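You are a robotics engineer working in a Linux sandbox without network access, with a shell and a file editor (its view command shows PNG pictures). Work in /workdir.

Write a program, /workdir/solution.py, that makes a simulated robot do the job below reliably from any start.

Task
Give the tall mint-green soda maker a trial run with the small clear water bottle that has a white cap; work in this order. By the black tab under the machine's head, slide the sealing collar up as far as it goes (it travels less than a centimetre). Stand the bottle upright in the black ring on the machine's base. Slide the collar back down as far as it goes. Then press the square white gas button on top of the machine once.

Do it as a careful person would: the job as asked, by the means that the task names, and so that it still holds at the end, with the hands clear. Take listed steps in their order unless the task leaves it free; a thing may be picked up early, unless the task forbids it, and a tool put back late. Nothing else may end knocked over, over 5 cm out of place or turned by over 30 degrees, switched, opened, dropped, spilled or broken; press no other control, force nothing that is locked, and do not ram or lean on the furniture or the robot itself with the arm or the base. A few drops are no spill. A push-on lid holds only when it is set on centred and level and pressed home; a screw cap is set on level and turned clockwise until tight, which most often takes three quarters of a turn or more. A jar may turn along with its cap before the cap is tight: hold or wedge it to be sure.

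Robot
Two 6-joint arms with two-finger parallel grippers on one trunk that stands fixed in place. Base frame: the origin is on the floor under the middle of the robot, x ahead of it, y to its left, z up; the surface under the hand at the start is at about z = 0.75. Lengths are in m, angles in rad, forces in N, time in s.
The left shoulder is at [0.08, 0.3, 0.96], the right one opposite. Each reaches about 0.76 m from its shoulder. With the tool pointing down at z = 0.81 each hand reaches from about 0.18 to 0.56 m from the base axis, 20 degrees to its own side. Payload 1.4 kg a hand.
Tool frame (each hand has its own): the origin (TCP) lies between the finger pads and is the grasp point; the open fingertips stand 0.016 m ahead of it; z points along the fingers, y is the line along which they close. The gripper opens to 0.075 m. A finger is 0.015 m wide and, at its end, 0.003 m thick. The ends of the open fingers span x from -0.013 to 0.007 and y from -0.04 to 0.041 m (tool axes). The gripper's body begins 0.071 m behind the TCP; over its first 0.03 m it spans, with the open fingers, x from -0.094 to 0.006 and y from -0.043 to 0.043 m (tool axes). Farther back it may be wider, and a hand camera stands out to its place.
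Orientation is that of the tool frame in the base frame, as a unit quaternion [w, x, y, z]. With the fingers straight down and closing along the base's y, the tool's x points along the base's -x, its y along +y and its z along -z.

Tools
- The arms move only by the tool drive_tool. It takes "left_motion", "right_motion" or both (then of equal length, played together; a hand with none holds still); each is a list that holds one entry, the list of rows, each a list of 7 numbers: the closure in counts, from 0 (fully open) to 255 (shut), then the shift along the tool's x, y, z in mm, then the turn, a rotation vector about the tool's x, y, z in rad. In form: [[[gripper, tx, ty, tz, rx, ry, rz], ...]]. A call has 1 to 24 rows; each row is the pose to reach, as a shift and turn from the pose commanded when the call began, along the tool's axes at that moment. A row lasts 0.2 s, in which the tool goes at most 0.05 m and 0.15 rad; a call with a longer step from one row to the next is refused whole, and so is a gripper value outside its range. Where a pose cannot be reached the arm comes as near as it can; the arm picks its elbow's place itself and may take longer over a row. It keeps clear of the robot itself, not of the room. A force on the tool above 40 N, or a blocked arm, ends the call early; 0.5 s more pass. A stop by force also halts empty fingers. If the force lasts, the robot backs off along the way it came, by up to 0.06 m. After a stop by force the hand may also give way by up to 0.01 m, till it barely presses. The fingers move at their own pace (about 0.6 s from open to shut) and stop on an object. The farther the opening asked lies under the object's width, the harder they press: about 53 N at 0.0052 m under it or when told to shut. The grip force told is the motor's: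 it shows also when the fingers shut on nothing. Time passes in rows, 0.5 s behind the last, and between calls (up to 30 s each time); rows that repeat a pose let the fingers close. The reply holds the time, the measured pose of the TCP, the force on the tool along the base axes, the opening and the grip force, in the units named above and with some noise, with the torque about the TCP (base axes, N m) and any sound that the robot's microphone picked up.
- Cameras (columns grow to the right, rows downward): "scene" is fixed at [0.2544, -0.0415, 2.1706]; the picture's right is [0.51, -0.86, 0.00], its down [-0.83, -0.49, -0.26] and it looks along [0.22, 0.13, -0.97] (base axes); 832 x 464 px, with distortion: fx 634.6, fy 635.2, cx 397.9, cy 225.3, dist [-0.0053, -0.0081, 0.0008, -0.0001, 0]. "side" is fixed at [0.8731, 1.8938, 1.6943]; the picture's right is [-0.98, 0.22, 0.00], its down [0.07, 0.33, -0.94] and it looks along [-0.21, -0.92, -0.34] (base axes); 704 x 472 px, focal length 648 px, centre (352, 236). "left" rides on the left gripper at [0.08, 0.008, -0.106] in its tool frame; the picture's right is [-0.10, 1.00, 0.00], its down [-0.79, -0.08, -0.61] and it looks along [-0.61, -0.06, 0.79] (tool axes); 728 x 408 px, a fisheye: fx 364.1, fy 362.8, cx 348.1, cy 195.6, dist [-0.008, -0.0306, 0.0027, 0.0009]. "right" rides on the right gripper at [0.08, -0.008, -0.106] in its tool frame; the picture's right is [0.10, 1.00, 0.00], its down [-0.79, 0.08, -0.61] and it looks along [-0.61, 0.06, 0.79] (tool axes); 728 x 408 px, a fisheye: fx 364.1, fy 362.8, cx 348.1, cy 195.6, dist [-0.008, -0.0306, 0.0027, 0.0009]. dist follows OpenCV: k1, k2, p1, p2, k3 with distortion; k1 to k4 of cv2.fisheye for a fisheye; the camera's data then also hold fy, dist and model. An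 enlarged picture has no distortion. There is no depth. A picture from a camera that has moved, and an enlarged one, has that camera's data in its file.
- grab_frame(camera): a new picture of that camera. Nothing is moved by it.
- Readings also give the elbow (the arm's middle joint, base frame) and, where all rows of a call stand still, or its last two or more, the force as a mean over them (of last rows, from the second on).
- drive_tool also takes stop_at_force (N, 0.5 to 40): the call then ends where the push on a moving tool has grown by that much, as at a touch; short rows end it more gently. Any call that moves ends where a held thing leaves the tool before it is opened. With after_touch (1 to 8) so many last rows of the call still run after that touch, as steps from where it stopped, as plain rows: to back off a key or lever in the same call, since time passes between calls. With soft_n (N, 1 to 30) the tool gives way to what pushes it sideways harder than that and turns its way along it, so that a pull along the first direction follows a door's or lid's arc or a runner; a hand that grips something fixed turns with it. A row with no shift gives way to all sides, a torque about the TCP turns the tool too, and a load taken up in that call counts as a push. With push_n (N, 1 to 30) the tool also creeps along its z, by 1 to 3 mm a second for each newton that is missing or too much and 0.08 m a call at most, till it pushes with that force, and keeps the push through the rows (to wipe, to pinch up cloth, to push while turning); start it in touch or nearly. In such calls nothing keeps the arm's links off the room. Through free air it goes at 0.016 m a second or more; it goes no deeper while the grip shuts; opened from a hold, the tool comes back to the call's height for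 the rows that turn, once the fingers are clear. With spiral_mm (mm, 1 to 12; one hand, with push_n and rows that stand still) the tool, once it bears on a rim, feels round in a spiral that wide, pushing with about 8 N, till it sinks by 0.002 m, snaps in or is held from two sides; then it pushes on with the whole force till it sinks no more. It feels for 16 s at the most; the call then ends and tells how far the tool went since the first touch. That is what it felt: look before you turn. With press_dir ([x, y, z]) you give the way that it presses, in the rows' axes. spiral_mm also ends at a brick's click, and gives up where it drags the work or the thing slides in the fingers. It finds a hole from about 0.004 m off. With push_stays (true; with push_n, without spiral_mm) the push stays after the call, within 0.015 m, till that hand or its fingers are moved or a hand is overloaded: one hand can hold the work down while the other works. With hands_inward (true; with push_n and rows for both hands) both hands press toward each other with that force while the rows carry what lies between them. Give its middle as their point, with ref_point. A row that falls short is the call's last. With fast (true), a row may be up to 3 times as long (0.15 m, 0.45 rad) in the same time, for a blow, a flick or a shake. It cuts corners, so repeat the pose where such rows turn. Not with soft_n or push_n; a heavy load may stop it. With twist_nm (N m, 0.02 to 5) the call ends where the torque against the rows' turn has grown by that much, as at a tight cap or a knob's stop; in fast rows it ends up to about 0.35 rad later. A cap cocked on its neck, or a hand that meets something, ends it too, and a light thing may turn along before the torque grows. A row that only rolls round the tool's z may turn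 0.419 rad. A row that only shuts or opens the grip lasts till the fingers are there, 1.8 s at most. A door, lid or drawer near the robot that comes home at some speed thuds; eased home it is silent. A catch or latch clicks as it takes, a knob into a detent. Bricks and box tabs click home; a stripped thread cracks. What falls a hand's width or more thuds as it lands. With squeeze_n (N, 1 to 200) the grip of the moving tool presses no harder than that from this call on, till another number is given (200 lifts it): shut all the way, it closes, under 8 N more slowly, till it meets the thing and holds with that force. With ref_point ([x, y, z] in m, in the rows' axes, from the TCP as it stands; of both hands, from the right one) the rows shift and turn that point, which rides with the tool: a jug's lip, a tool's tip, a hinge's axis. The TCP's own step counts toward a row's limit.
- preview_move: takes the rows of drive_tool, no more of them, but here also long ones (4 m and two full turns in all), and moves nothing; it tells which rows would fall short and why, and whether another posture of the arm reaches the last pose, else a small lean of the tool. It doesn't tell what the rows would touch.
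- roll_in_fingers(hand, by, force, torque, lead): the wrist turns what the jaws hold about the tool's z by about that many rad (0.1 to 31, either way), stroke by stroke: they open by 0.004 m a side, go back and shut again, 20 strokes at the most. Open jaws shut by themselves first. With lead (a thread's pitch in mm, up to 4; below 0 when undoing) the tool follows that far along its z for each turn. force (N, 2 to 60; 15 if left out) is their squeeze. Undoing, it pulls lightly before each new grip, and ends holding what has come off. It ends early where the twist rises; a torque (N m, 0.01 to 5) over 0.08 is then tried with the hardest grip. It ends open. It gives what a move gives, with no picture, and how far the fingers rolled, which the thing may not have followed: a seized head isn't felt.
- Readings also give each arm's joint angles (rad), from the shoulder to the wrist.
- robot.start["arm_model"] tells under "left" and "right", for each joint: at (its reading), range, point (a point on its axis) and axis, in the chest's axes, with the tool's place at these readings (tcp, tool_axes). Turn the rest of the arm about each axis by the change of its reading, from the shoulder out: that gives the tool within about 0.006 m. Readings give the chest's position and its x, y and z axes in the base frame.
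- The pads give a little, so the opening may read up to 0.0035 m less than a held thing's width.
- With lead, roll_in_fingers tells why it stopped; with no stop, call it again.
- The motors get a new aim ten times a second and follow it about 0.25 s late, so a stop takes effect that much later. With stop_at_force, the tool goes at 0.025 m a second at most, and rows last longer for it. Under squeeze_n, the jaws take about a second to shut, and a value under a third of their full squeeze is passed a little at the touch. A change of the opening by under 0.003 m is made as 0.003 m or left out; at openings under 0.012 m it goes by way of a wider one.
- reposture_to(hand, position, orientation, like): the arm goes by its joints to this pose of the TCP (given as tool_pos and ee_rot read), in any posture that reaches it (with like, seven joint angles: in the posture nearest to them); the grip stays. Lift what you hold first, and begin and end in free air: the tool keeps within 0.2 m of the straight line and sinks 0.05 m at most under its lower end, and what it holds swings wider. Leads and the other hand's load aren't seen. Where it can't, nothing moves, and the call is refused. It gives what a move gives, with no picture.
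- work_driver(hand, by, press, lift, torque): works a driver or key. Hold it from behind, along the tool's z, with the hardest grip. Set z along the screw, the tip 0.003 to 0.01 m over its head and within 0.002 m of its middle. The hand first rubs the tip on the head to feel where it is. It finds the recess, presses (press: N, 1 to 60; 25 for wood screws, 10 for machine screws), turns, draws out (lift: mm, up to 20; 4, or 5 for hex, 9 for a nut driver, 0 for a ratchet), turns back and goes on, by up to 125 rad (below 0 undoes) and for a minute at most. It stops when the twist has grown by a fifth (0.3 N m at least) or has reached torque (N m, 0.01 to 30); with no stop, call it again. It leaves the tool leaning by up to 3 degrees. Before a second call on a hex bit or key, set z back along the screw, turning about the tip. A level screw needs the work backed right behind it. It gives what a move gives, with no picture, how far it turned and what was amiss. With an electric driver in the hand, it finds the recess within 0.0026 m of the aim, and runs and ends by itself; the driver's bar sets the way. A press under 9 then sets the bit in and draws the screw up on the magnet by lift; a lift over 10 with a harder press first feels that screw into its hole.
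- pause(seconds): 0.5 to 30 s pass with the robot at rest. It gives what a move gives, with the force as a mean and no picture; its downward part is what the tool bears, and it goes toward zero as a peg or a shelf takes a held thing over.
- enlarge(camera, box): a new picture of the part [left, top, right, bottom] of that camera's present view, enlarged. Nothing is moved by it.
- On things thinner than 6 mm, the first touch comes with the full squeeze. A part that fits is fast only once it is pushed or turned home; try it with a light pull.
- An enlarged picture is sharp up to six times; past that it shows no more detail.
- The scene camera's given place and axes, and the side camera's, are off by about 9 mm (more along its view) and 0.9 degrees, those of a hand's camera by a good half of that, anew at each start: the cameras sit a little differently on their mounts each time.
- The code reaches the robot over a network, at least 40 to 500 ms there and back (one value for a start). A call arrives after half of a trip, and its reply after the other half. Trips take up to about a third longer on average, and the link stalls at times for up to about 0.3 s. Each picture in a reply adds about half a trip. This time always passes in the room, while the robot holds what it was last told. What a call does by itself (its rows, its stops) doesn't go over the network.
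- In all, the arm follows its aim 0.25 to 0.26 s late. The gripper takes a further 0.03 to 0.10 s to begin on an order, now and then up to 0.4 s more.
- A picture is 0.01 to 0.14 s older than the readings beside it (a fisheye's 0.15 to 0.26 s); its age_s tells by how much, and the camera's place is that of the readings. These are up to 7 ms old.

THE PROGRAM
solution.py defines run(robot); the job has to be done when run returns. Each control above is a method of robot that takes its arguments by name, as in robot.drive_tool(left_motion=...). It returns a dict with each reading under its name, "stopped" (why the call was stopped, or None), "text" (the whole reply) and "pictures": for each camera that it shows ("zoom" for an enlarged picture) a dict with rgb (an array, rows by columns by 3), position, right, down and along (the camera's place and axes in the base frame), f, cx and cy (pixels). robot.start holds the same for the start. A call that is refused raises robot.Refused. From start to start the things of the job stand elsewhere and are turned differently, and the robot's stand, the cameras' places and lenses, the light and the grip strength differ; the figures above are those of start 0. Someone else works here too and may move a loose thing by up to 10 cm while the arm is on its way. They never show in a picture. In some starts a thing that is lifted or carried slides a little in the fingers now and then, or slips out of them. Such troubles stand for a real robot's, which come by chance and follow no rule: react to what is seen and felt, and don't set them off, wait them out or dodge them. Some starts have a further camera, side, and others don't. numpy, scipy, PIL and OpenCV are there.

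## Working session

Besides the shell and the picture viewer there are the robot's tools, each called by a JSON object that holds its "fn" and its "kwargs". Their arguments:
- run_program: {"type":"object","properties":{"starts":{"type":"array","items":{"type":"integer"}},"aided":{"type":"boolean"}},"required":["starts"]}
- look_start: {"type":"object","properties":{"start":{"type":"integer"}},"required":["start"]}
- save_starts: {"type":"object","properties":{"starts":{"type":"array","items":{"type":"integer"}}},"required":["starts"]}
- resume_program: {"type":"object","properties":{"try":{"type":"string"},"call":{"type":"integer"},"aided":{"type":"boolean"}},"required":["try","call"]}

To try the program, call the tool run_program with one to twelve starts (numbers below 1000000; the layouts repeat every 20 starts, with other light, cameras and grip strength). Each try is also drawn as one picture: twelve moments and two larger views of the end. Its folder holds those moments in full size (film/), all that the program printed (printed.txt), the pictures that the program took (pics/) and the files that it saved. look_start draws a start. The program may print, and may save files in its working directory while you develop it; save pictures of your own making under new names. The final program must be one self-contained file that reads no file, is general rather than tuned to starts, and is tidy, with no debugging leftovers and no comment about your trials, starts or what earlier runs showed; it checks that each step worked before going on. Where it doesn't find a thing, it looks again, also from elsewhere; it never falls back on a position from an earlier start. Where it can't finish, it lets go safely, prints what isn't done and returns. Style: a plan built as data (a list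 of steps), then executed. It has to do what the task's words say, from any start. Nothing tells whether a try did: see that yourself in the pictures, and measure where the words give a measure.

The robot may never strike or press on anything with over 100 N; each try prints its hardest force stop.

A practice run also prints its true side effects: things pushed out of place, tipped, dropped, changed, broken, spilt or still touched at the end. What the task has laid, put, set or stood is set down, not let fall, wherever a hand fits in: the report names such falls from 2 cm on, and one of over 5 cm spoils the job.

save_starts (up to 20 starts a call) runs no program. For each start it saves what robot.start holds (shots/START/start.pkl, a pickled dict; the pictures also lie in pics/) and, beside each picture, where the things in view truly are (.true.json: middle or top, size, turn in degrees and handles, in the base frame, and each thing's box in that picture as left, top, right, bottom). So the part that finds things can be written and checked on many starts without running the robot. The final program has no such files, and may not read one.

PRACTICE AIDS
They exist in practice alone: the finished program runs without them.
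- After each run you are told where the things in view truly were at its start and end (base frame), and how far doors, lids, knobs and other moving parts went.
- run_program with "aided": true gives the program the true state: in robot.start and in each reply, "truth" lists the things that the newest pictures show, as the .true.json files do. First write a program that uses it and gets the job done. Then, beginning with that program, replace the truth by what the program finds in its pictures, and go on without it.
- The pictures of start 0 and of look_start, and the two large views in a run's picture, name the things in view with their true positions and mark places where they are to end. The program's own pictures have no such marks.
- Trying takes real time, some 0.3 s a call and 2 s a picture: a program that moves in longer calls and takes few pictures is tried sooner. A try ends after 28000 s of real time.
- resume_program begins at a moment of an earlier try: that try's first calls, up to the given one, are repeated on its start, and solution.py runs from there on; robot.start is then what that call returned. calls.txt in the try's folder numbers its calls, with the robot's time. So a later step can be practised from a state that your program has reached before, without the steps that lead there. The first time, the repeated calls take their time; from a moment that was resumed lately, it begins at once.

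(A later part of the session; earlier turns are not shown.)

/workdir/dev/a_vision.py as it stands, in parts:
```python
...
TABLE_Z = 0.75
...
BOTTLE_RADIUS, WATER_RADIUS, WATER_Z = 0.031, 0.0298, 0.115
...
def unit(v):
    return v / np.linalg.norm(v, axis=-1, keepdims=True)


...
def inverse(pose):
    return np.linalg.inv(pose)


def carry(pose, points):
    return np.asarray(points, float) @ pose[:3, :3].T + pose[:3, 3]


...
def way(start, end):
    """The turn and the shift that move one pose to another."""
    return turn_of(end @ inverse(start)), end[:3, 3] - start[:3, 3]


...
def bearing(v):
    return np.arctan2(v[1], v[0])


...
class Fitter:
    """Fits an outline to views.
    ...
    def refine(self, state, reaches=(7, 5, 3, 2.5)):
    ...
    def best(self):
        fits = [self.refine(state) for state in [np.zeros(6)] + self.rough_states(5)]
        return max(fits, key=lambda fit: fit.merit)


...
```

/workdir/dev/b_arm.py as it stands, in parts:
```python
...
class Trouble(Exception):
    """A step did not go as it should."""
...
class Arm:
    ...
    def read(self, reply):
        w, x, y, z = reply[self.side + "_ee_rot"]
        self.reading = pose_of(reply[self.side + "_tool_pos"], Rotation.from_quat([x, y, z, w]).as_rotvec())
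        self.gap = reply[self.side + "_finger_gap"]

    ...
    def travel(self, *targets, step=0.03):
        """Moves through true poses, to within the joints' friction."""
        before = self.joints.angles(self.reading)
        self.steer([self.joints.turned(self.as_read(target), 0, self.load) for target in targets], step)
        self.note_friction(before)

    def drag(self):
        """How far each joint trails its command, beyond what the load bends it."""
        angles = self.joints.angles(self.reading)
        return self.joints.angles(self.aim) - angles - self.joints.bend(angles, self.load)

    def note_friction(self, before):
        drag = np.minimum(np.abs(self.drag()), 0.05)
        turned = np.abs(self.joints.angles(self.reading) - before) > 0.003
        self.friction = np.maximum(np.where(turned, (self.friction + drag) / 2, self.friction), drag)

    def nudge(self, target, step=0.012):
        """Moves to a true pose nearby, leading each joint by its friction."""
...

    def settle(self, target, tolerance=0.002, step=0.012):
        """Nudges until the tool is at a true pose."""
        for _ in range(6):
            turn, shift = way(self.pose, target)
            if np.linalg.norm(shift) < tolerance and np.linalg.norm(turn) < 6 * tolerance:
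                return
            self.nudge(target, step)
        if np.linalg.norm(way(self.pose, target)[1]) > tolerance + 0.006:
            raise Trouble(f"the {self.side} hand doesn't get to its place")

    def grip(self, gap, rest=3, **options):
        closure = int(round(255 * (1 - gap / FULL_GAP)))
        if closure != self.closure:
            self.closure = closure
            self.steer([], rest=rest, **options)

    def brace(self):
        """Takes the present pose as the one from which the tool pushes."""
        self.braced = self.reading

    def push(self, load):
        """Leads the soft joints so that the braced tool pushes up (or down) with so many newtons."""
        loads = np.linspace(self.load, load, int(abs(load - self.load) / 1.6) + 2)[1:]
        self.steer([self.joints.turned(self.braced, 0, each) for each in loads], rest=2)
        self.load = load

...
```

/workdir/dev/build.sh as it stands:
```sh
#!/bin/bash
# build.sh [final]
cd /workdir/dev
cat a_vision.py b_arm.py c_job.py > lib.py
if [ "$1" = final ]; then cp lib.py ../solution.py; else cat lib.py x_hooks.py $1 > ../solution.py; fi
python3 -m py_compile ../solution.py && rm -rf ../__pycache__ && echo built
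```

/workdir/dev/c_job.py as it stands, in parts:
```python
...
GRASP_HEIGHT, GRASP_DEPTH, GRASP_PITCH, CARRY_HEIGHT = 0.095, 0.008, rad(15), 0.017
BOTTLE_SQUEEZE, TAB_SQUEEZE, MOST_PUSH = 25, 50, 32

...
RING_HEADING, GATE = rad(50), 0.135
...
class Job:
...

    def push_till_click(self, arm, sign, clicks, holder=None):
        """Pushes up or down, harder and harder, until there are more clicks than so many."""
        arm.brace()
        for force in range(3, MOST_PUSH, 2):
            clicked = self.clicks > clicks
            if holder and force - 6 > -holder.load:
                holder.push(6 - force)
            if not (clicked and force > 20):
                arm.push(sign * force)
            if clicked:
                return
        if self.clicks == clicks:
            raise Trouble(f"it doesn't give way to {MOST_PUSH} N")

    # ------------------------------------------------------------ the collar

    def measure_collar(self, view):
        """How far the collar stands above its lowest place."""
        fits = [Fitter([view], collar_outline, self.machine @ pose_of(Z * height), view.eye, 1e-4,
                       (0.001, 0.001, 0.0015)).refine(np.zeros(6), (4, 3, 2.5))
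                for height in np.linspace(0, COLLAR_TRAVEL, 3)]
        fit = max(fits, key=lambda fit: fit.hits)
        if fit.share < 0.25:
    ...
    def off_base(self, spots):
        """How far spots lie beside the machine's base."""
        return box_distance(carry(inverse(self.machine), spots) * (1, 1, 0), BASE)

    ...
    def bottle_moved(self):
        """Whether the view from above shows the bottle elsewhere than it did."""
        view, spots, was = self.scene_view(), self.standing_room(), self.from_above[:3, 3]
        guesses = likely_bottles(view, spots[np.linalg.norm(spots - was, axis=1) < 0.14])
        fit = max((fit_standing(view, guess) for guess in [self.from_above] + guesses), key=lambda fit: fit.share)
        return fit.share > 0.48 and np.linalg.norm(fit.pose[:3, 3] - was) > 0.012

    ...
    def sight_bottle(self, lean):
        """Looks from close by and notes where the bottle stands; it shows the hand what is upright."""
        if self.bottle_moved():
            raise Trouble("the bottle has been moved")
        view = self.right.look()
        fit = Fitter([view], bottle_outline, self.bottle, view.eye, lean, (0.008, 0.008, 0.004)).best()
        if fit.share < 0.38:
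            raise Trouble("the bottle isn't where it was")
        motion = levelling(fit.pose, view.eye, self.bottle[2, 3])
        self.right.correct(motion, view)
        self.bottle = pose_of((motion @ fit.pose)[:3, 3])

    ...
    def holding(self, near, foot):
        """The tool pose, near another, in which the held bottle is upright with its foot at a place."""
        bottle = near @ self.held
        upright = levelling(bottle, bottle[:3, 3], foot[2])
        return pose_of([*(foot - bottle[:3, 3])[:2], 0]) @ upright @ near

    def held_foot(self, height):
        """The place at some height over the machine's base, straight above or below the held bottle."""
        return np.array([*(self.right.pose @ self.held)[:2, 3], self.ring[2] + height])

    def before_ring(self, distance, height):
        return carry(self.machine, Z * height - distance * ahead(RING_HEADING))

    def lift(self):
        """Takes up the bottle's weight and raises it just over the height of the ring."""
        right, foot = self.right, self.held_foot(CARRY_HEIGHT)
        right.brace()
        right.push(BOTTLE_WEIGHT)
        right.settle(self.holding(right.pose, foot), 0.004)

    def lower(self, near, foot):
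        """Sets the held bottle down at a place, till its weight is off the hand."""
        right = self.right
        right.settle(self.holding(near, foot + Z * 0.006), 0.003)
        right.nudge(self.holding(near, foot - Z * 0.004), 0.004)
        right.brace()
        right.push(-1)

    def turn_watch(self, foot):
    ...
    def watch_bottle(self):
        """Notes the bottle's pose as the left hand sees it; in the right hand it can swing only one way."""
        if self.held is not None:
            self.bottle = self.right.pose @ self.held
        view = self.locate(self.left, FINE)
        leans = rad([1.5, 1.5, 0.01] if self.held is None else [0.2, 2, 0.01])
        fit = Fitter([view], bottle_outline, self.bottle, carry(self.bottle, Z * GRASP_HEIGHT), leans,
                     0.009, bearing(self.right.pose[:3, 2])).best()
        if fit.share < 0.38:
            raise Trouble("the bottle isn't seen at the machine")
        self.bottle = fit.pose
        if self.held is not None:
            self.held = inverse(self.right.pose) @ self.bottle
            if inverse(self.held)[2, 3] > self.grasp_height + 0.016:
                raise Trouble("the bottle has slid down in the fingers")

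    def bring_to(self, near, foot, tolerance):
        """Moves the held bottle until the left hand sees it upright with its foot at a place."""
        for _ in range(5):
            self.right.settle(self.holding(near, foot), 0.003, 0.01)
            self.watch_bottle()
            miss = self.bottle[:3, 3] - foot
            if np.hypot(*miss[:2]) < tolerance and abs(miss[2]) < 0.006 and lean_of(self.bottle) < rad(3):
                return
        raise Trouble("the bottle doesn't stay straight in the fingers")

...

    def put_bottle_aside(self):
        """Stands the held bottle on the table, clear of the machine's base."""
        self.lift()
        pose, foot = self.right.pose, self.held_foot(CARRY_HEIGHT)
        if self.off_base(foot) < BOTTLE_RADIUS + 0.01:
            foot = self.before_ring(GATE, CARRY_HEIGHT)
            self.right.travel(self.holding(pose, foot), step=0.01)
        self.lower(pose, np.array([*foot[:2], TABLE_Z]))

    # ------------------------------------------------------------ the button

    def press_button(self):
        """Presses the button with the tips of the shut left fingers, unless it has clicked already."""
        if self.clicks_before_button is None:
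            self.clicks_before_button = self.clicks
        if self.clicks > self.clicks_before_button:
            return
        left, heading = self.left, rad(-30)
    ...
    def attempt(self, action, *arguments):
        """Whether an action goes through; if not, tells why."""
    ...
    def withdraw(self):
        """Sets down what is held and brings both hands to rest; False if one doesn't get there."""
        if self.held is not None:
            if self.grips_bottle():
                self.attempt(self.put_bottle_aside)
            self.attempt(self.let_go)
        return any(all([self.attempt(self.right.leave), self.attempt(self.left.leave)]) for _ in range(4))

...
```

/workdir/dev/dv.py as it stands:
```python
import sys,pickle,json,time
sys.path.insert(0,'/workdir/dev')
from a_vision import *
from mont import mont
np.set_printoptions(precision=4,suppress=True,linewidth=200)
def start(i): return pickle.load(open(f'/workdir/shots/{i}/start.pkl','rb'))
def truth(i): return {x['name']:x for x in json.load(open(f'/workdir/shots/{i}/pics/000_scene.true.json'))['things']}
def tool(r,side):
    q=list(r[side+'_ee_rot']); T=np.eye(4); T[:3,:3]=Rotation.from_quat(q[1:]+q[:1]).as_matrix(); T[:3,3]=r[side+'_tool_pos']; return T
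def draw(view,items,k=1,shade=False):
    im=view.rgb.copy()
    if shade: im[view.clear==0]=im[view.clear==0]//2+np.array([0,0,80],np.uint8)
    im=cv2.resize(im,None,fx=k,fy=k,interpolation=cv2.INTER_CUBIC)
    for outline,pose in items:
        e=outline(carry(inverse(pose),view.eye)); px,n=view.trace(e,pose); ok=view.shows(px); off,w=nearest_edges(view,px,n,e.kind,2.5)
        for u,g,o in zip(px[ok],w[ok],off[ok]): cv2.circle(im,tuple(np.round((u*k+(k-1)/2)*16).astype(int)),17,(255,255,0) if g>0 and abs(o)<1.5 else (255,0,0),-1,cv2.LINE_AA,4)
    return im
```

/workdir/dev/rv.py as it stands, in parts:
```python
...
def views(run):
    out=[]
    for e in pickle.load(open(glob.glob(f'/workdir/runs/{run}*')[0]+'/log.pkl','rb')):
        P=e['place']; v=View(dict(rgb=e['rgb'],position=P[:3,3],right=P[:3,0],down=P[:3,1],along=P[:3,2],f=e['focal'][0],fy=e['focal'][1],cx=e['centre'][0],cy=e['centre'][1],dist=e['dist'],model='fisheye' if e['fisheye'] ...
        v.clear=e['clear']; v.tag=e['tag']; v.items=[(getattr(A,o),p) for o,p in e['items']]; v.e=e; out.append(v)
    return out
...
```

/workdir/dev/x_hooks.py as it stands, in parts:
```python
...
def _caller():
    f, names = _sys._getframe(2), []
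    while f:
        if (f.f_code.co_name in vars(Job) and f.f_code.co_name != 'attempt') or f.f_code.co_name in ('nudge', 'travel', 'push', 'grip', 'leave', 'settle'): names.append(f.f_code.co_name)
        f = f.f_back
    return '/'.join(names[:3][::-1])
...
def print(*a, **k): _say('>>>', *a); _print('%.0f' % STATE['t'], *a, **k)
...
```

```bash
cd /workdir/dev && cat rv.py && python3 rv.py 015_start11 11 13 20 22
```

```text
from dv import *
import a_vision as A, glob, os
def views(run):
    out=[]
    for e in pickle.load(open(glob.glob(f'/workdir/runs/{run}*')[0]+'/log.pkl','rb')):
        P=e['place']; v=View(dict(rgb=e['rgb'],position=P[:3,3],right=P[:3,0],down=P[:3,1],along=P[:3,2],f=e['focal'][0],fy=e['focal'][1],cx=e['centre'][0],cy=e['centre'][1],dist=e['dist'],model='fisheye' if e['fisheye'] else None))
        v.clear=e['clear']; v.tag=e['tag']; v.items=[(getattr(A,o),p) for o,p in e['items']]; v.e=e; out.append(v)
    return out
def sheet(V,idx=None,out='/workdir/v/m.png',cols=2,size=(728,408),items=None):
    ims=[]
    for i in (idx if idx is not None else range(len(V))):
        v=V[i]; im=draw(v,v.items if items is None else items,shade=bool(os.environ.get("SHADE")))
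        if v.fisheye: im=im[::-1,::-1]
        im=np.ascontiguousarray(cv2.resize(im,size,interpolation=cv2.INTER_AREA)); cv2.putText(im,f"{i} {v.tag}",(5,18),0,0.55,(0,255,255),2); ims.append(im)
    mont(ims,out,cols)
if __name__=='__main__':
    V=views(sys.argv[1]); sheet(V,[int(a) for a in sys.argv[2:]] or None)
```

View /workdir/v/m.png

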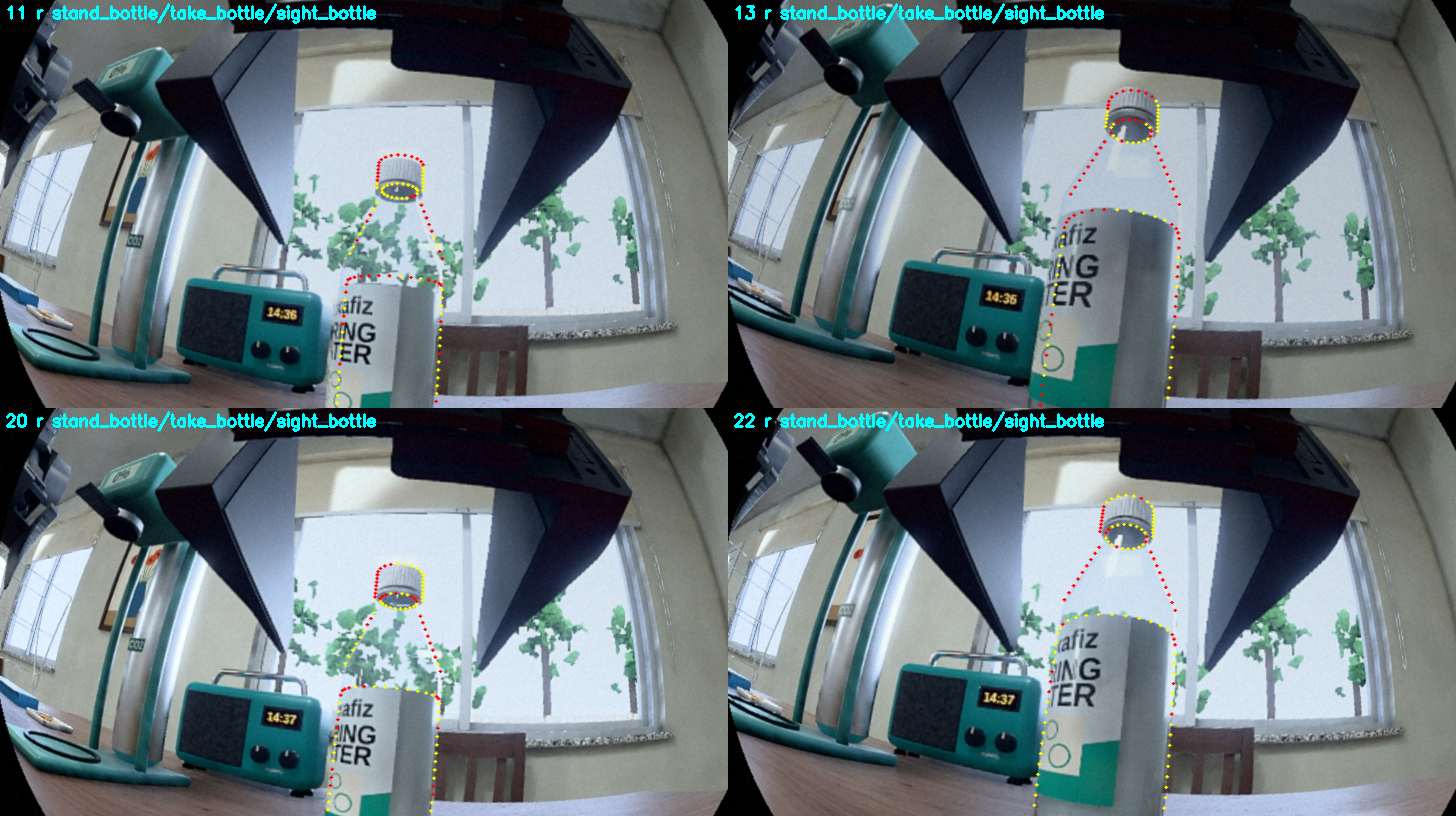

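```bash
cd /workdir/dev && cat > close4_t.py <<'E'
from rv import *
from a_vision import *
import glob
def trial(v,f,shift,turn=None,n=5):
    F=Fitter([v],bottle_outline,f['guess'],f['pivot'],f['spread'][:3] if turn is None else turn,shift)
    return F
for run in sorted(glob.glob('/workdir/runs/01[45]_start*')):
    V=views(run.split('/')[-1]+'/../'+run.split('/')[-1])
    for i,v in enumerate(V):
        if 'sight_bottle' in v.tag and v.fisheye and v.e['fits']:
            f=v.e['fits'][-1]; v.place=f['place']
            out=[]
            F=trial(v,f,f['spread'][3:]); b=F.best()
            out.append('%.2f/%.0f'%(b.share,b.merit))
            # many starts along the sight line
            d=f['guess'][:3,3]-v.eye; d[2]=0; d=unit(d); s=np.cross(Z,d)
            fits=[F.refine(np.r_[0,0,0,(a*d+c*s+e*Z)/f['spread'][3:]]) for a in (-.016,-.008,0,.008,.016) for c in (-.008,-.004,0,.004,.008) for e in (-.004,0,.004)]
            g=max(fits,key=lambda q:q.merit)
            m=lambda q: carry(q.pose,Z*.1)
            out.append('%.2f/%.0f'%(g.share,g.merit)); 
            print(run[-11:],i,out,'diff along %.1f across %.1f z %.1f'%tuple(1000*np.array([(m(g)-m(b))@d,(m(g)-m(b))@s,(m(g)-m(b))[2]])))
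E
python3 close4_t.py
```

```text
014_start10 10 ['0.61/63', '0.61/63'] diff along 0.3 across 0.3 z -0.0
014_start10 12 ['0.48/53', '0.49/54'] diff along -0.2 across -0.0 z -0.1
014_start10 23 ['0.63/65', '0.38/40'] diff along -4.7 across -8.7 z -1.0
014_start10 25 ['0.59/65', '0.59/64'] diff along -0.0 across -0.0 z -0.0
014_start13 10 ['0.69/70', '0.69/70'] diff along -0.1 across -0.0 z -0.0
014_start13 12 ['0.59/62', '0.59/62'] diff along 0.1 across -0.0 z 0.0
014_start13 18 ['0.58/59', '0.59/61'] diff along 1.6 across -0.2 z 0.6
014_start13 20 ['0.64/68', '0.64/69'] diff along 0.0 across 0.0 z 0.0
/014_start5 10 ['0.58/58', '0.58/58'] diff along -0.0 across -0.0 z -0.0
/014_start5 12 ['0.51/56', '0.52/57'] diff along 0.4 across 0.0 z 0.2
/014_start5 24 ['0.62/61', '0.62/61'] diff along 0.1 across -0.0 z 0.1
/014_start5 26 ['0.57/61', '0.56/61'] diff along 0.4 across -0.0 z 0.2
/014_start5 44 ['0.49/44', '0.50/44'] diff along -0.0 across 0.0 z 0.0
/014_start5 46 ['0.57/57', '0.57/57'] diff along -0.0 across -0.0 z -0.0
/014_start5 57 ['0.64/66', '0.45/45'] diff along 1.3 across -0.4 z -15.9
/014_start5 59 ['0.65/72', '0.66/72'] diff along -0.0 across -0.0 z -0.0
/014_start8 10 ['0.57/52', '0.58/52'] diff along 0.1 across 0.0 z 0.1
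/014_start8 12 ['0.44/45', '0.45/46'] diff along 0.7 across -0.0 z 0.2
/015_start1 11 ['0.41/42', '0.43/45'] diff along -4.7 across 1.1 z -4.8
/015_start1 13 ['0.37/41', '0.38/42'] diff along -0.0 across 0.0 z -0.0
/015_start1 20 ['0.42/44', '0.44/46'] diff along 0.8 across -0.2 z 0.2
/015_start1 22 ['0.47/52', '0.47/52'] diff along 0.0 across -0.0 z 0.0
015_start11 11 ['0.41/42', '0.43/45'] diff along -4.7 across 1.1 z -4.8
015_start11 13 ['0.37/41', '0.38/42'] diff along -0.0 across 0.0 z -0.0
015_start11 20 ['0.42/44', '0.44/46'] diff along 0.8 across -0.2 z 0.2
015_start11 22 ['0.47/52', '0.47/52'] diff along 0.0 across -0.0 z 0.0
/015_start4 11 ['0.59/62', '0.60/63'] diff along -4.7 across -0.8 z -1.5
/015_start4 13 ['0.56/65', '0.60/67'] diff along -4.6 across -0.7 z -2.8
/015_start6 11 ['0.61/63', '0.61/63'] diff along 0.3 across -0.0 z 0.1
/015_start6 13 ['0.61/68', '0.61/68'] diff along 0.0 across 0.0 z 0.0
/015_start7 15 ['0.68/67', '0.68/68'] diff along 2.8 across -0.6 z 0.8
/015_start7 17 ['0.61/68', '0.61/68'] diff along 0.0 across -0.0 z 0.0
/015_start9 11 ['0.61/62', '0.61/62'] diff along -0.0 across 0.0 z -0.0
/015_start9 13 ['0.60/68', '0.60/68'] diff along 0.0 across 0.0 z 0.0
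```

```bash
cd /workdir/dev && cp c_job.py c_job_v2.py && cp b_arm.py b_arm_v2.py && python3 - <<'E'
import re
c=open('c_job.py').read()
def rep(s,a,b):
    assert s.count(a)==1,(s.count(a),a)
    return s.replace(a,b)
old=c[c.index('    def push_till_click'):c.index('    # ------------------------------------------------------------ the collar')]
c=rep(c,old,'''    def push_home(self, arm, sign, clicks, holder=None):
        """Pushes up or down, harder and harder, until there are more clicks than so many.

        A click can go unheard, so a push that has used all the force allowed is home too.
        """
        arm.brace()
        for force in range(3, MOST_PUSH, 2):
            clicked = self.clicks > clicks
            if holder and force - 6 > -holder.load:
                holder.push(6 - force)
            if force < FIRM_PUSH:
                arm.push(sign * force)
            if clicked or force >= FIRM_PUSH and not self.attempt(arm.push, sign * force):
                return

''')
c=c.replace('push_till_click','push_home')
c=rep(c,'BOTTLE_SQUEEZE, TAB_SQUEEZE, MOST_PUSH = 25, 50, 32','BOTTLE_SQUEEZE, TAB_SQUEEZE, FIRM_PUSH, MOST_PUSH = 25, 50, 20, 32')
c=rep(c,'axis=1) < 0.14])','axis=1) < 0.115])')
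c=rep(c,'''        if fit.share < 0.38:
            raise Trouble("the bottle isn't where it was")''','''        if fit.share < 0.33:
            raise Trouble("the bottle isn't where it was")''')
c=rep(c,'''        right.settle(self.holding(right.pose, foot), 0.004)
''','''        right.close_in(self.holding(right.pose, foot), 0.004)
''')
c=rep(c,'''        right.settle(self.holding(near, foot + Z * 0.006), 0.003)
        right.nudge(self.holding(near, foot - Z * 0.004), 0.004)
        right.brace()
        right.push(-1)
''','''        right.close_in(self.holding(near, foot + Z * 0.006), 0.003)
        right.nudge(self.holding(near, foot - Z * 0.004), 0.004)
        right.brace()
        right.push(-1)
        standing = right.pose @ self.held
        standing[2, 3] = foot[2]
        self.held = inverse(right.pose) @ standing
''')
c=rep(c,'''                     0.009, bearing(self.right.pose[:3, 2])).best()''','''                     (0.009, 0.009, 0.015), bearing(self.right.pose[:3, 2])).best()''')
c=rep(c,'''            self.held = inverse(self.right.pose) @ self.bottle
            if inverse(self.held)[2, 3] > self.grasp_height + 0.016:
                raise Trouble("the bottle has slid down in the fingers")
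''','''            self.held = inverse(self.right.pose) @ self.bottle
''')
c=rep(c,'''            self.right.settle(self.holding(near, foot), 0.003, 0.01)
            self.watch_bottle()
''','''            self.right.close_in(self.holding(near, foot), 0.003, 0.01)
            self.watch_bottle()
            if inverse(self.held)[2, 3] > self.grasp_height + 0.016:
                raise Trouble("the bottle has slid down in the fingers")
''')
old=c[c.index('    def put_bottle_aside'):c.index('    # ------------------------------------------------------------ the button')]
c=rep(c,old,'''    def set_bottle_down(self):
        """Stands the held bottle where it is safe: in the ring if it is there, else on the table."""
        pose, foot = self.right.pose, self.held_foot(0)
        if np.linalg.norm(foot - self.ring) > 0.015:
            if self.off_base(foot) < BOTTLE_RADIUS + 0.01:
                self.lift()
                foot = self.before_ring(GATE, CARRY_HEIGHT)
                self.right.travel(self.holding(pose, foot), step=0.01)
            foot[2] = TABLE_Z
        self.lower(pose, foot)

''')
c=c.replace('self.put_bottle_aside','self.set_bottle_down')
open('c_job.py','w').write(c)

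b=open('b_arm.py').read()
old=b[b.index('    def settle'):b.index('    def grip')]
b=rep(b,old,'''    def close_in(self, target, tolerance, step=0.012):
        """Nudges toward a true pose, until the tool is there or something holds it off."""
        for nudges in range(6):
            turn, shift = map(np.linalg.norm, way(self.pose, target))
            if shift < tolerance and turn < 6 * tolerance or nudges > 1 and shift > 0.012:
                return
            self.nudge(target, step)

    def settle(self, target, tolerance):
        """Brings the tool to a true pose nearby."""
        self.close_in(target, tolerance)
        if np.linalg.norm(target[:3, 3] - self.place) > tolerance + 0.006:
            raise Trouble(f"the {self.side} hand doesn't get to its place")

''')
b=rep(b,'np.minimum(np.abs(self.drag()), 0.05)','np.minimum(np.abs(self.drag()), 0.032)')
open('b_arm.py','w').write(b)
h=open('x_hooks.py').read()
h=h.replace("'leave', 'settle')","'leave')")
open('x_hooks.py','w').write(h)
r=open('rv.py').read()
r=r.replace("glob.glob(f'/workdir/runs/{run}*')[0]","min(glob.glob(f'/workdir/runs/{run}*'),key=len)")
open('rv.py','w').write(r)
E
./build.sh
```

```text
built
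```

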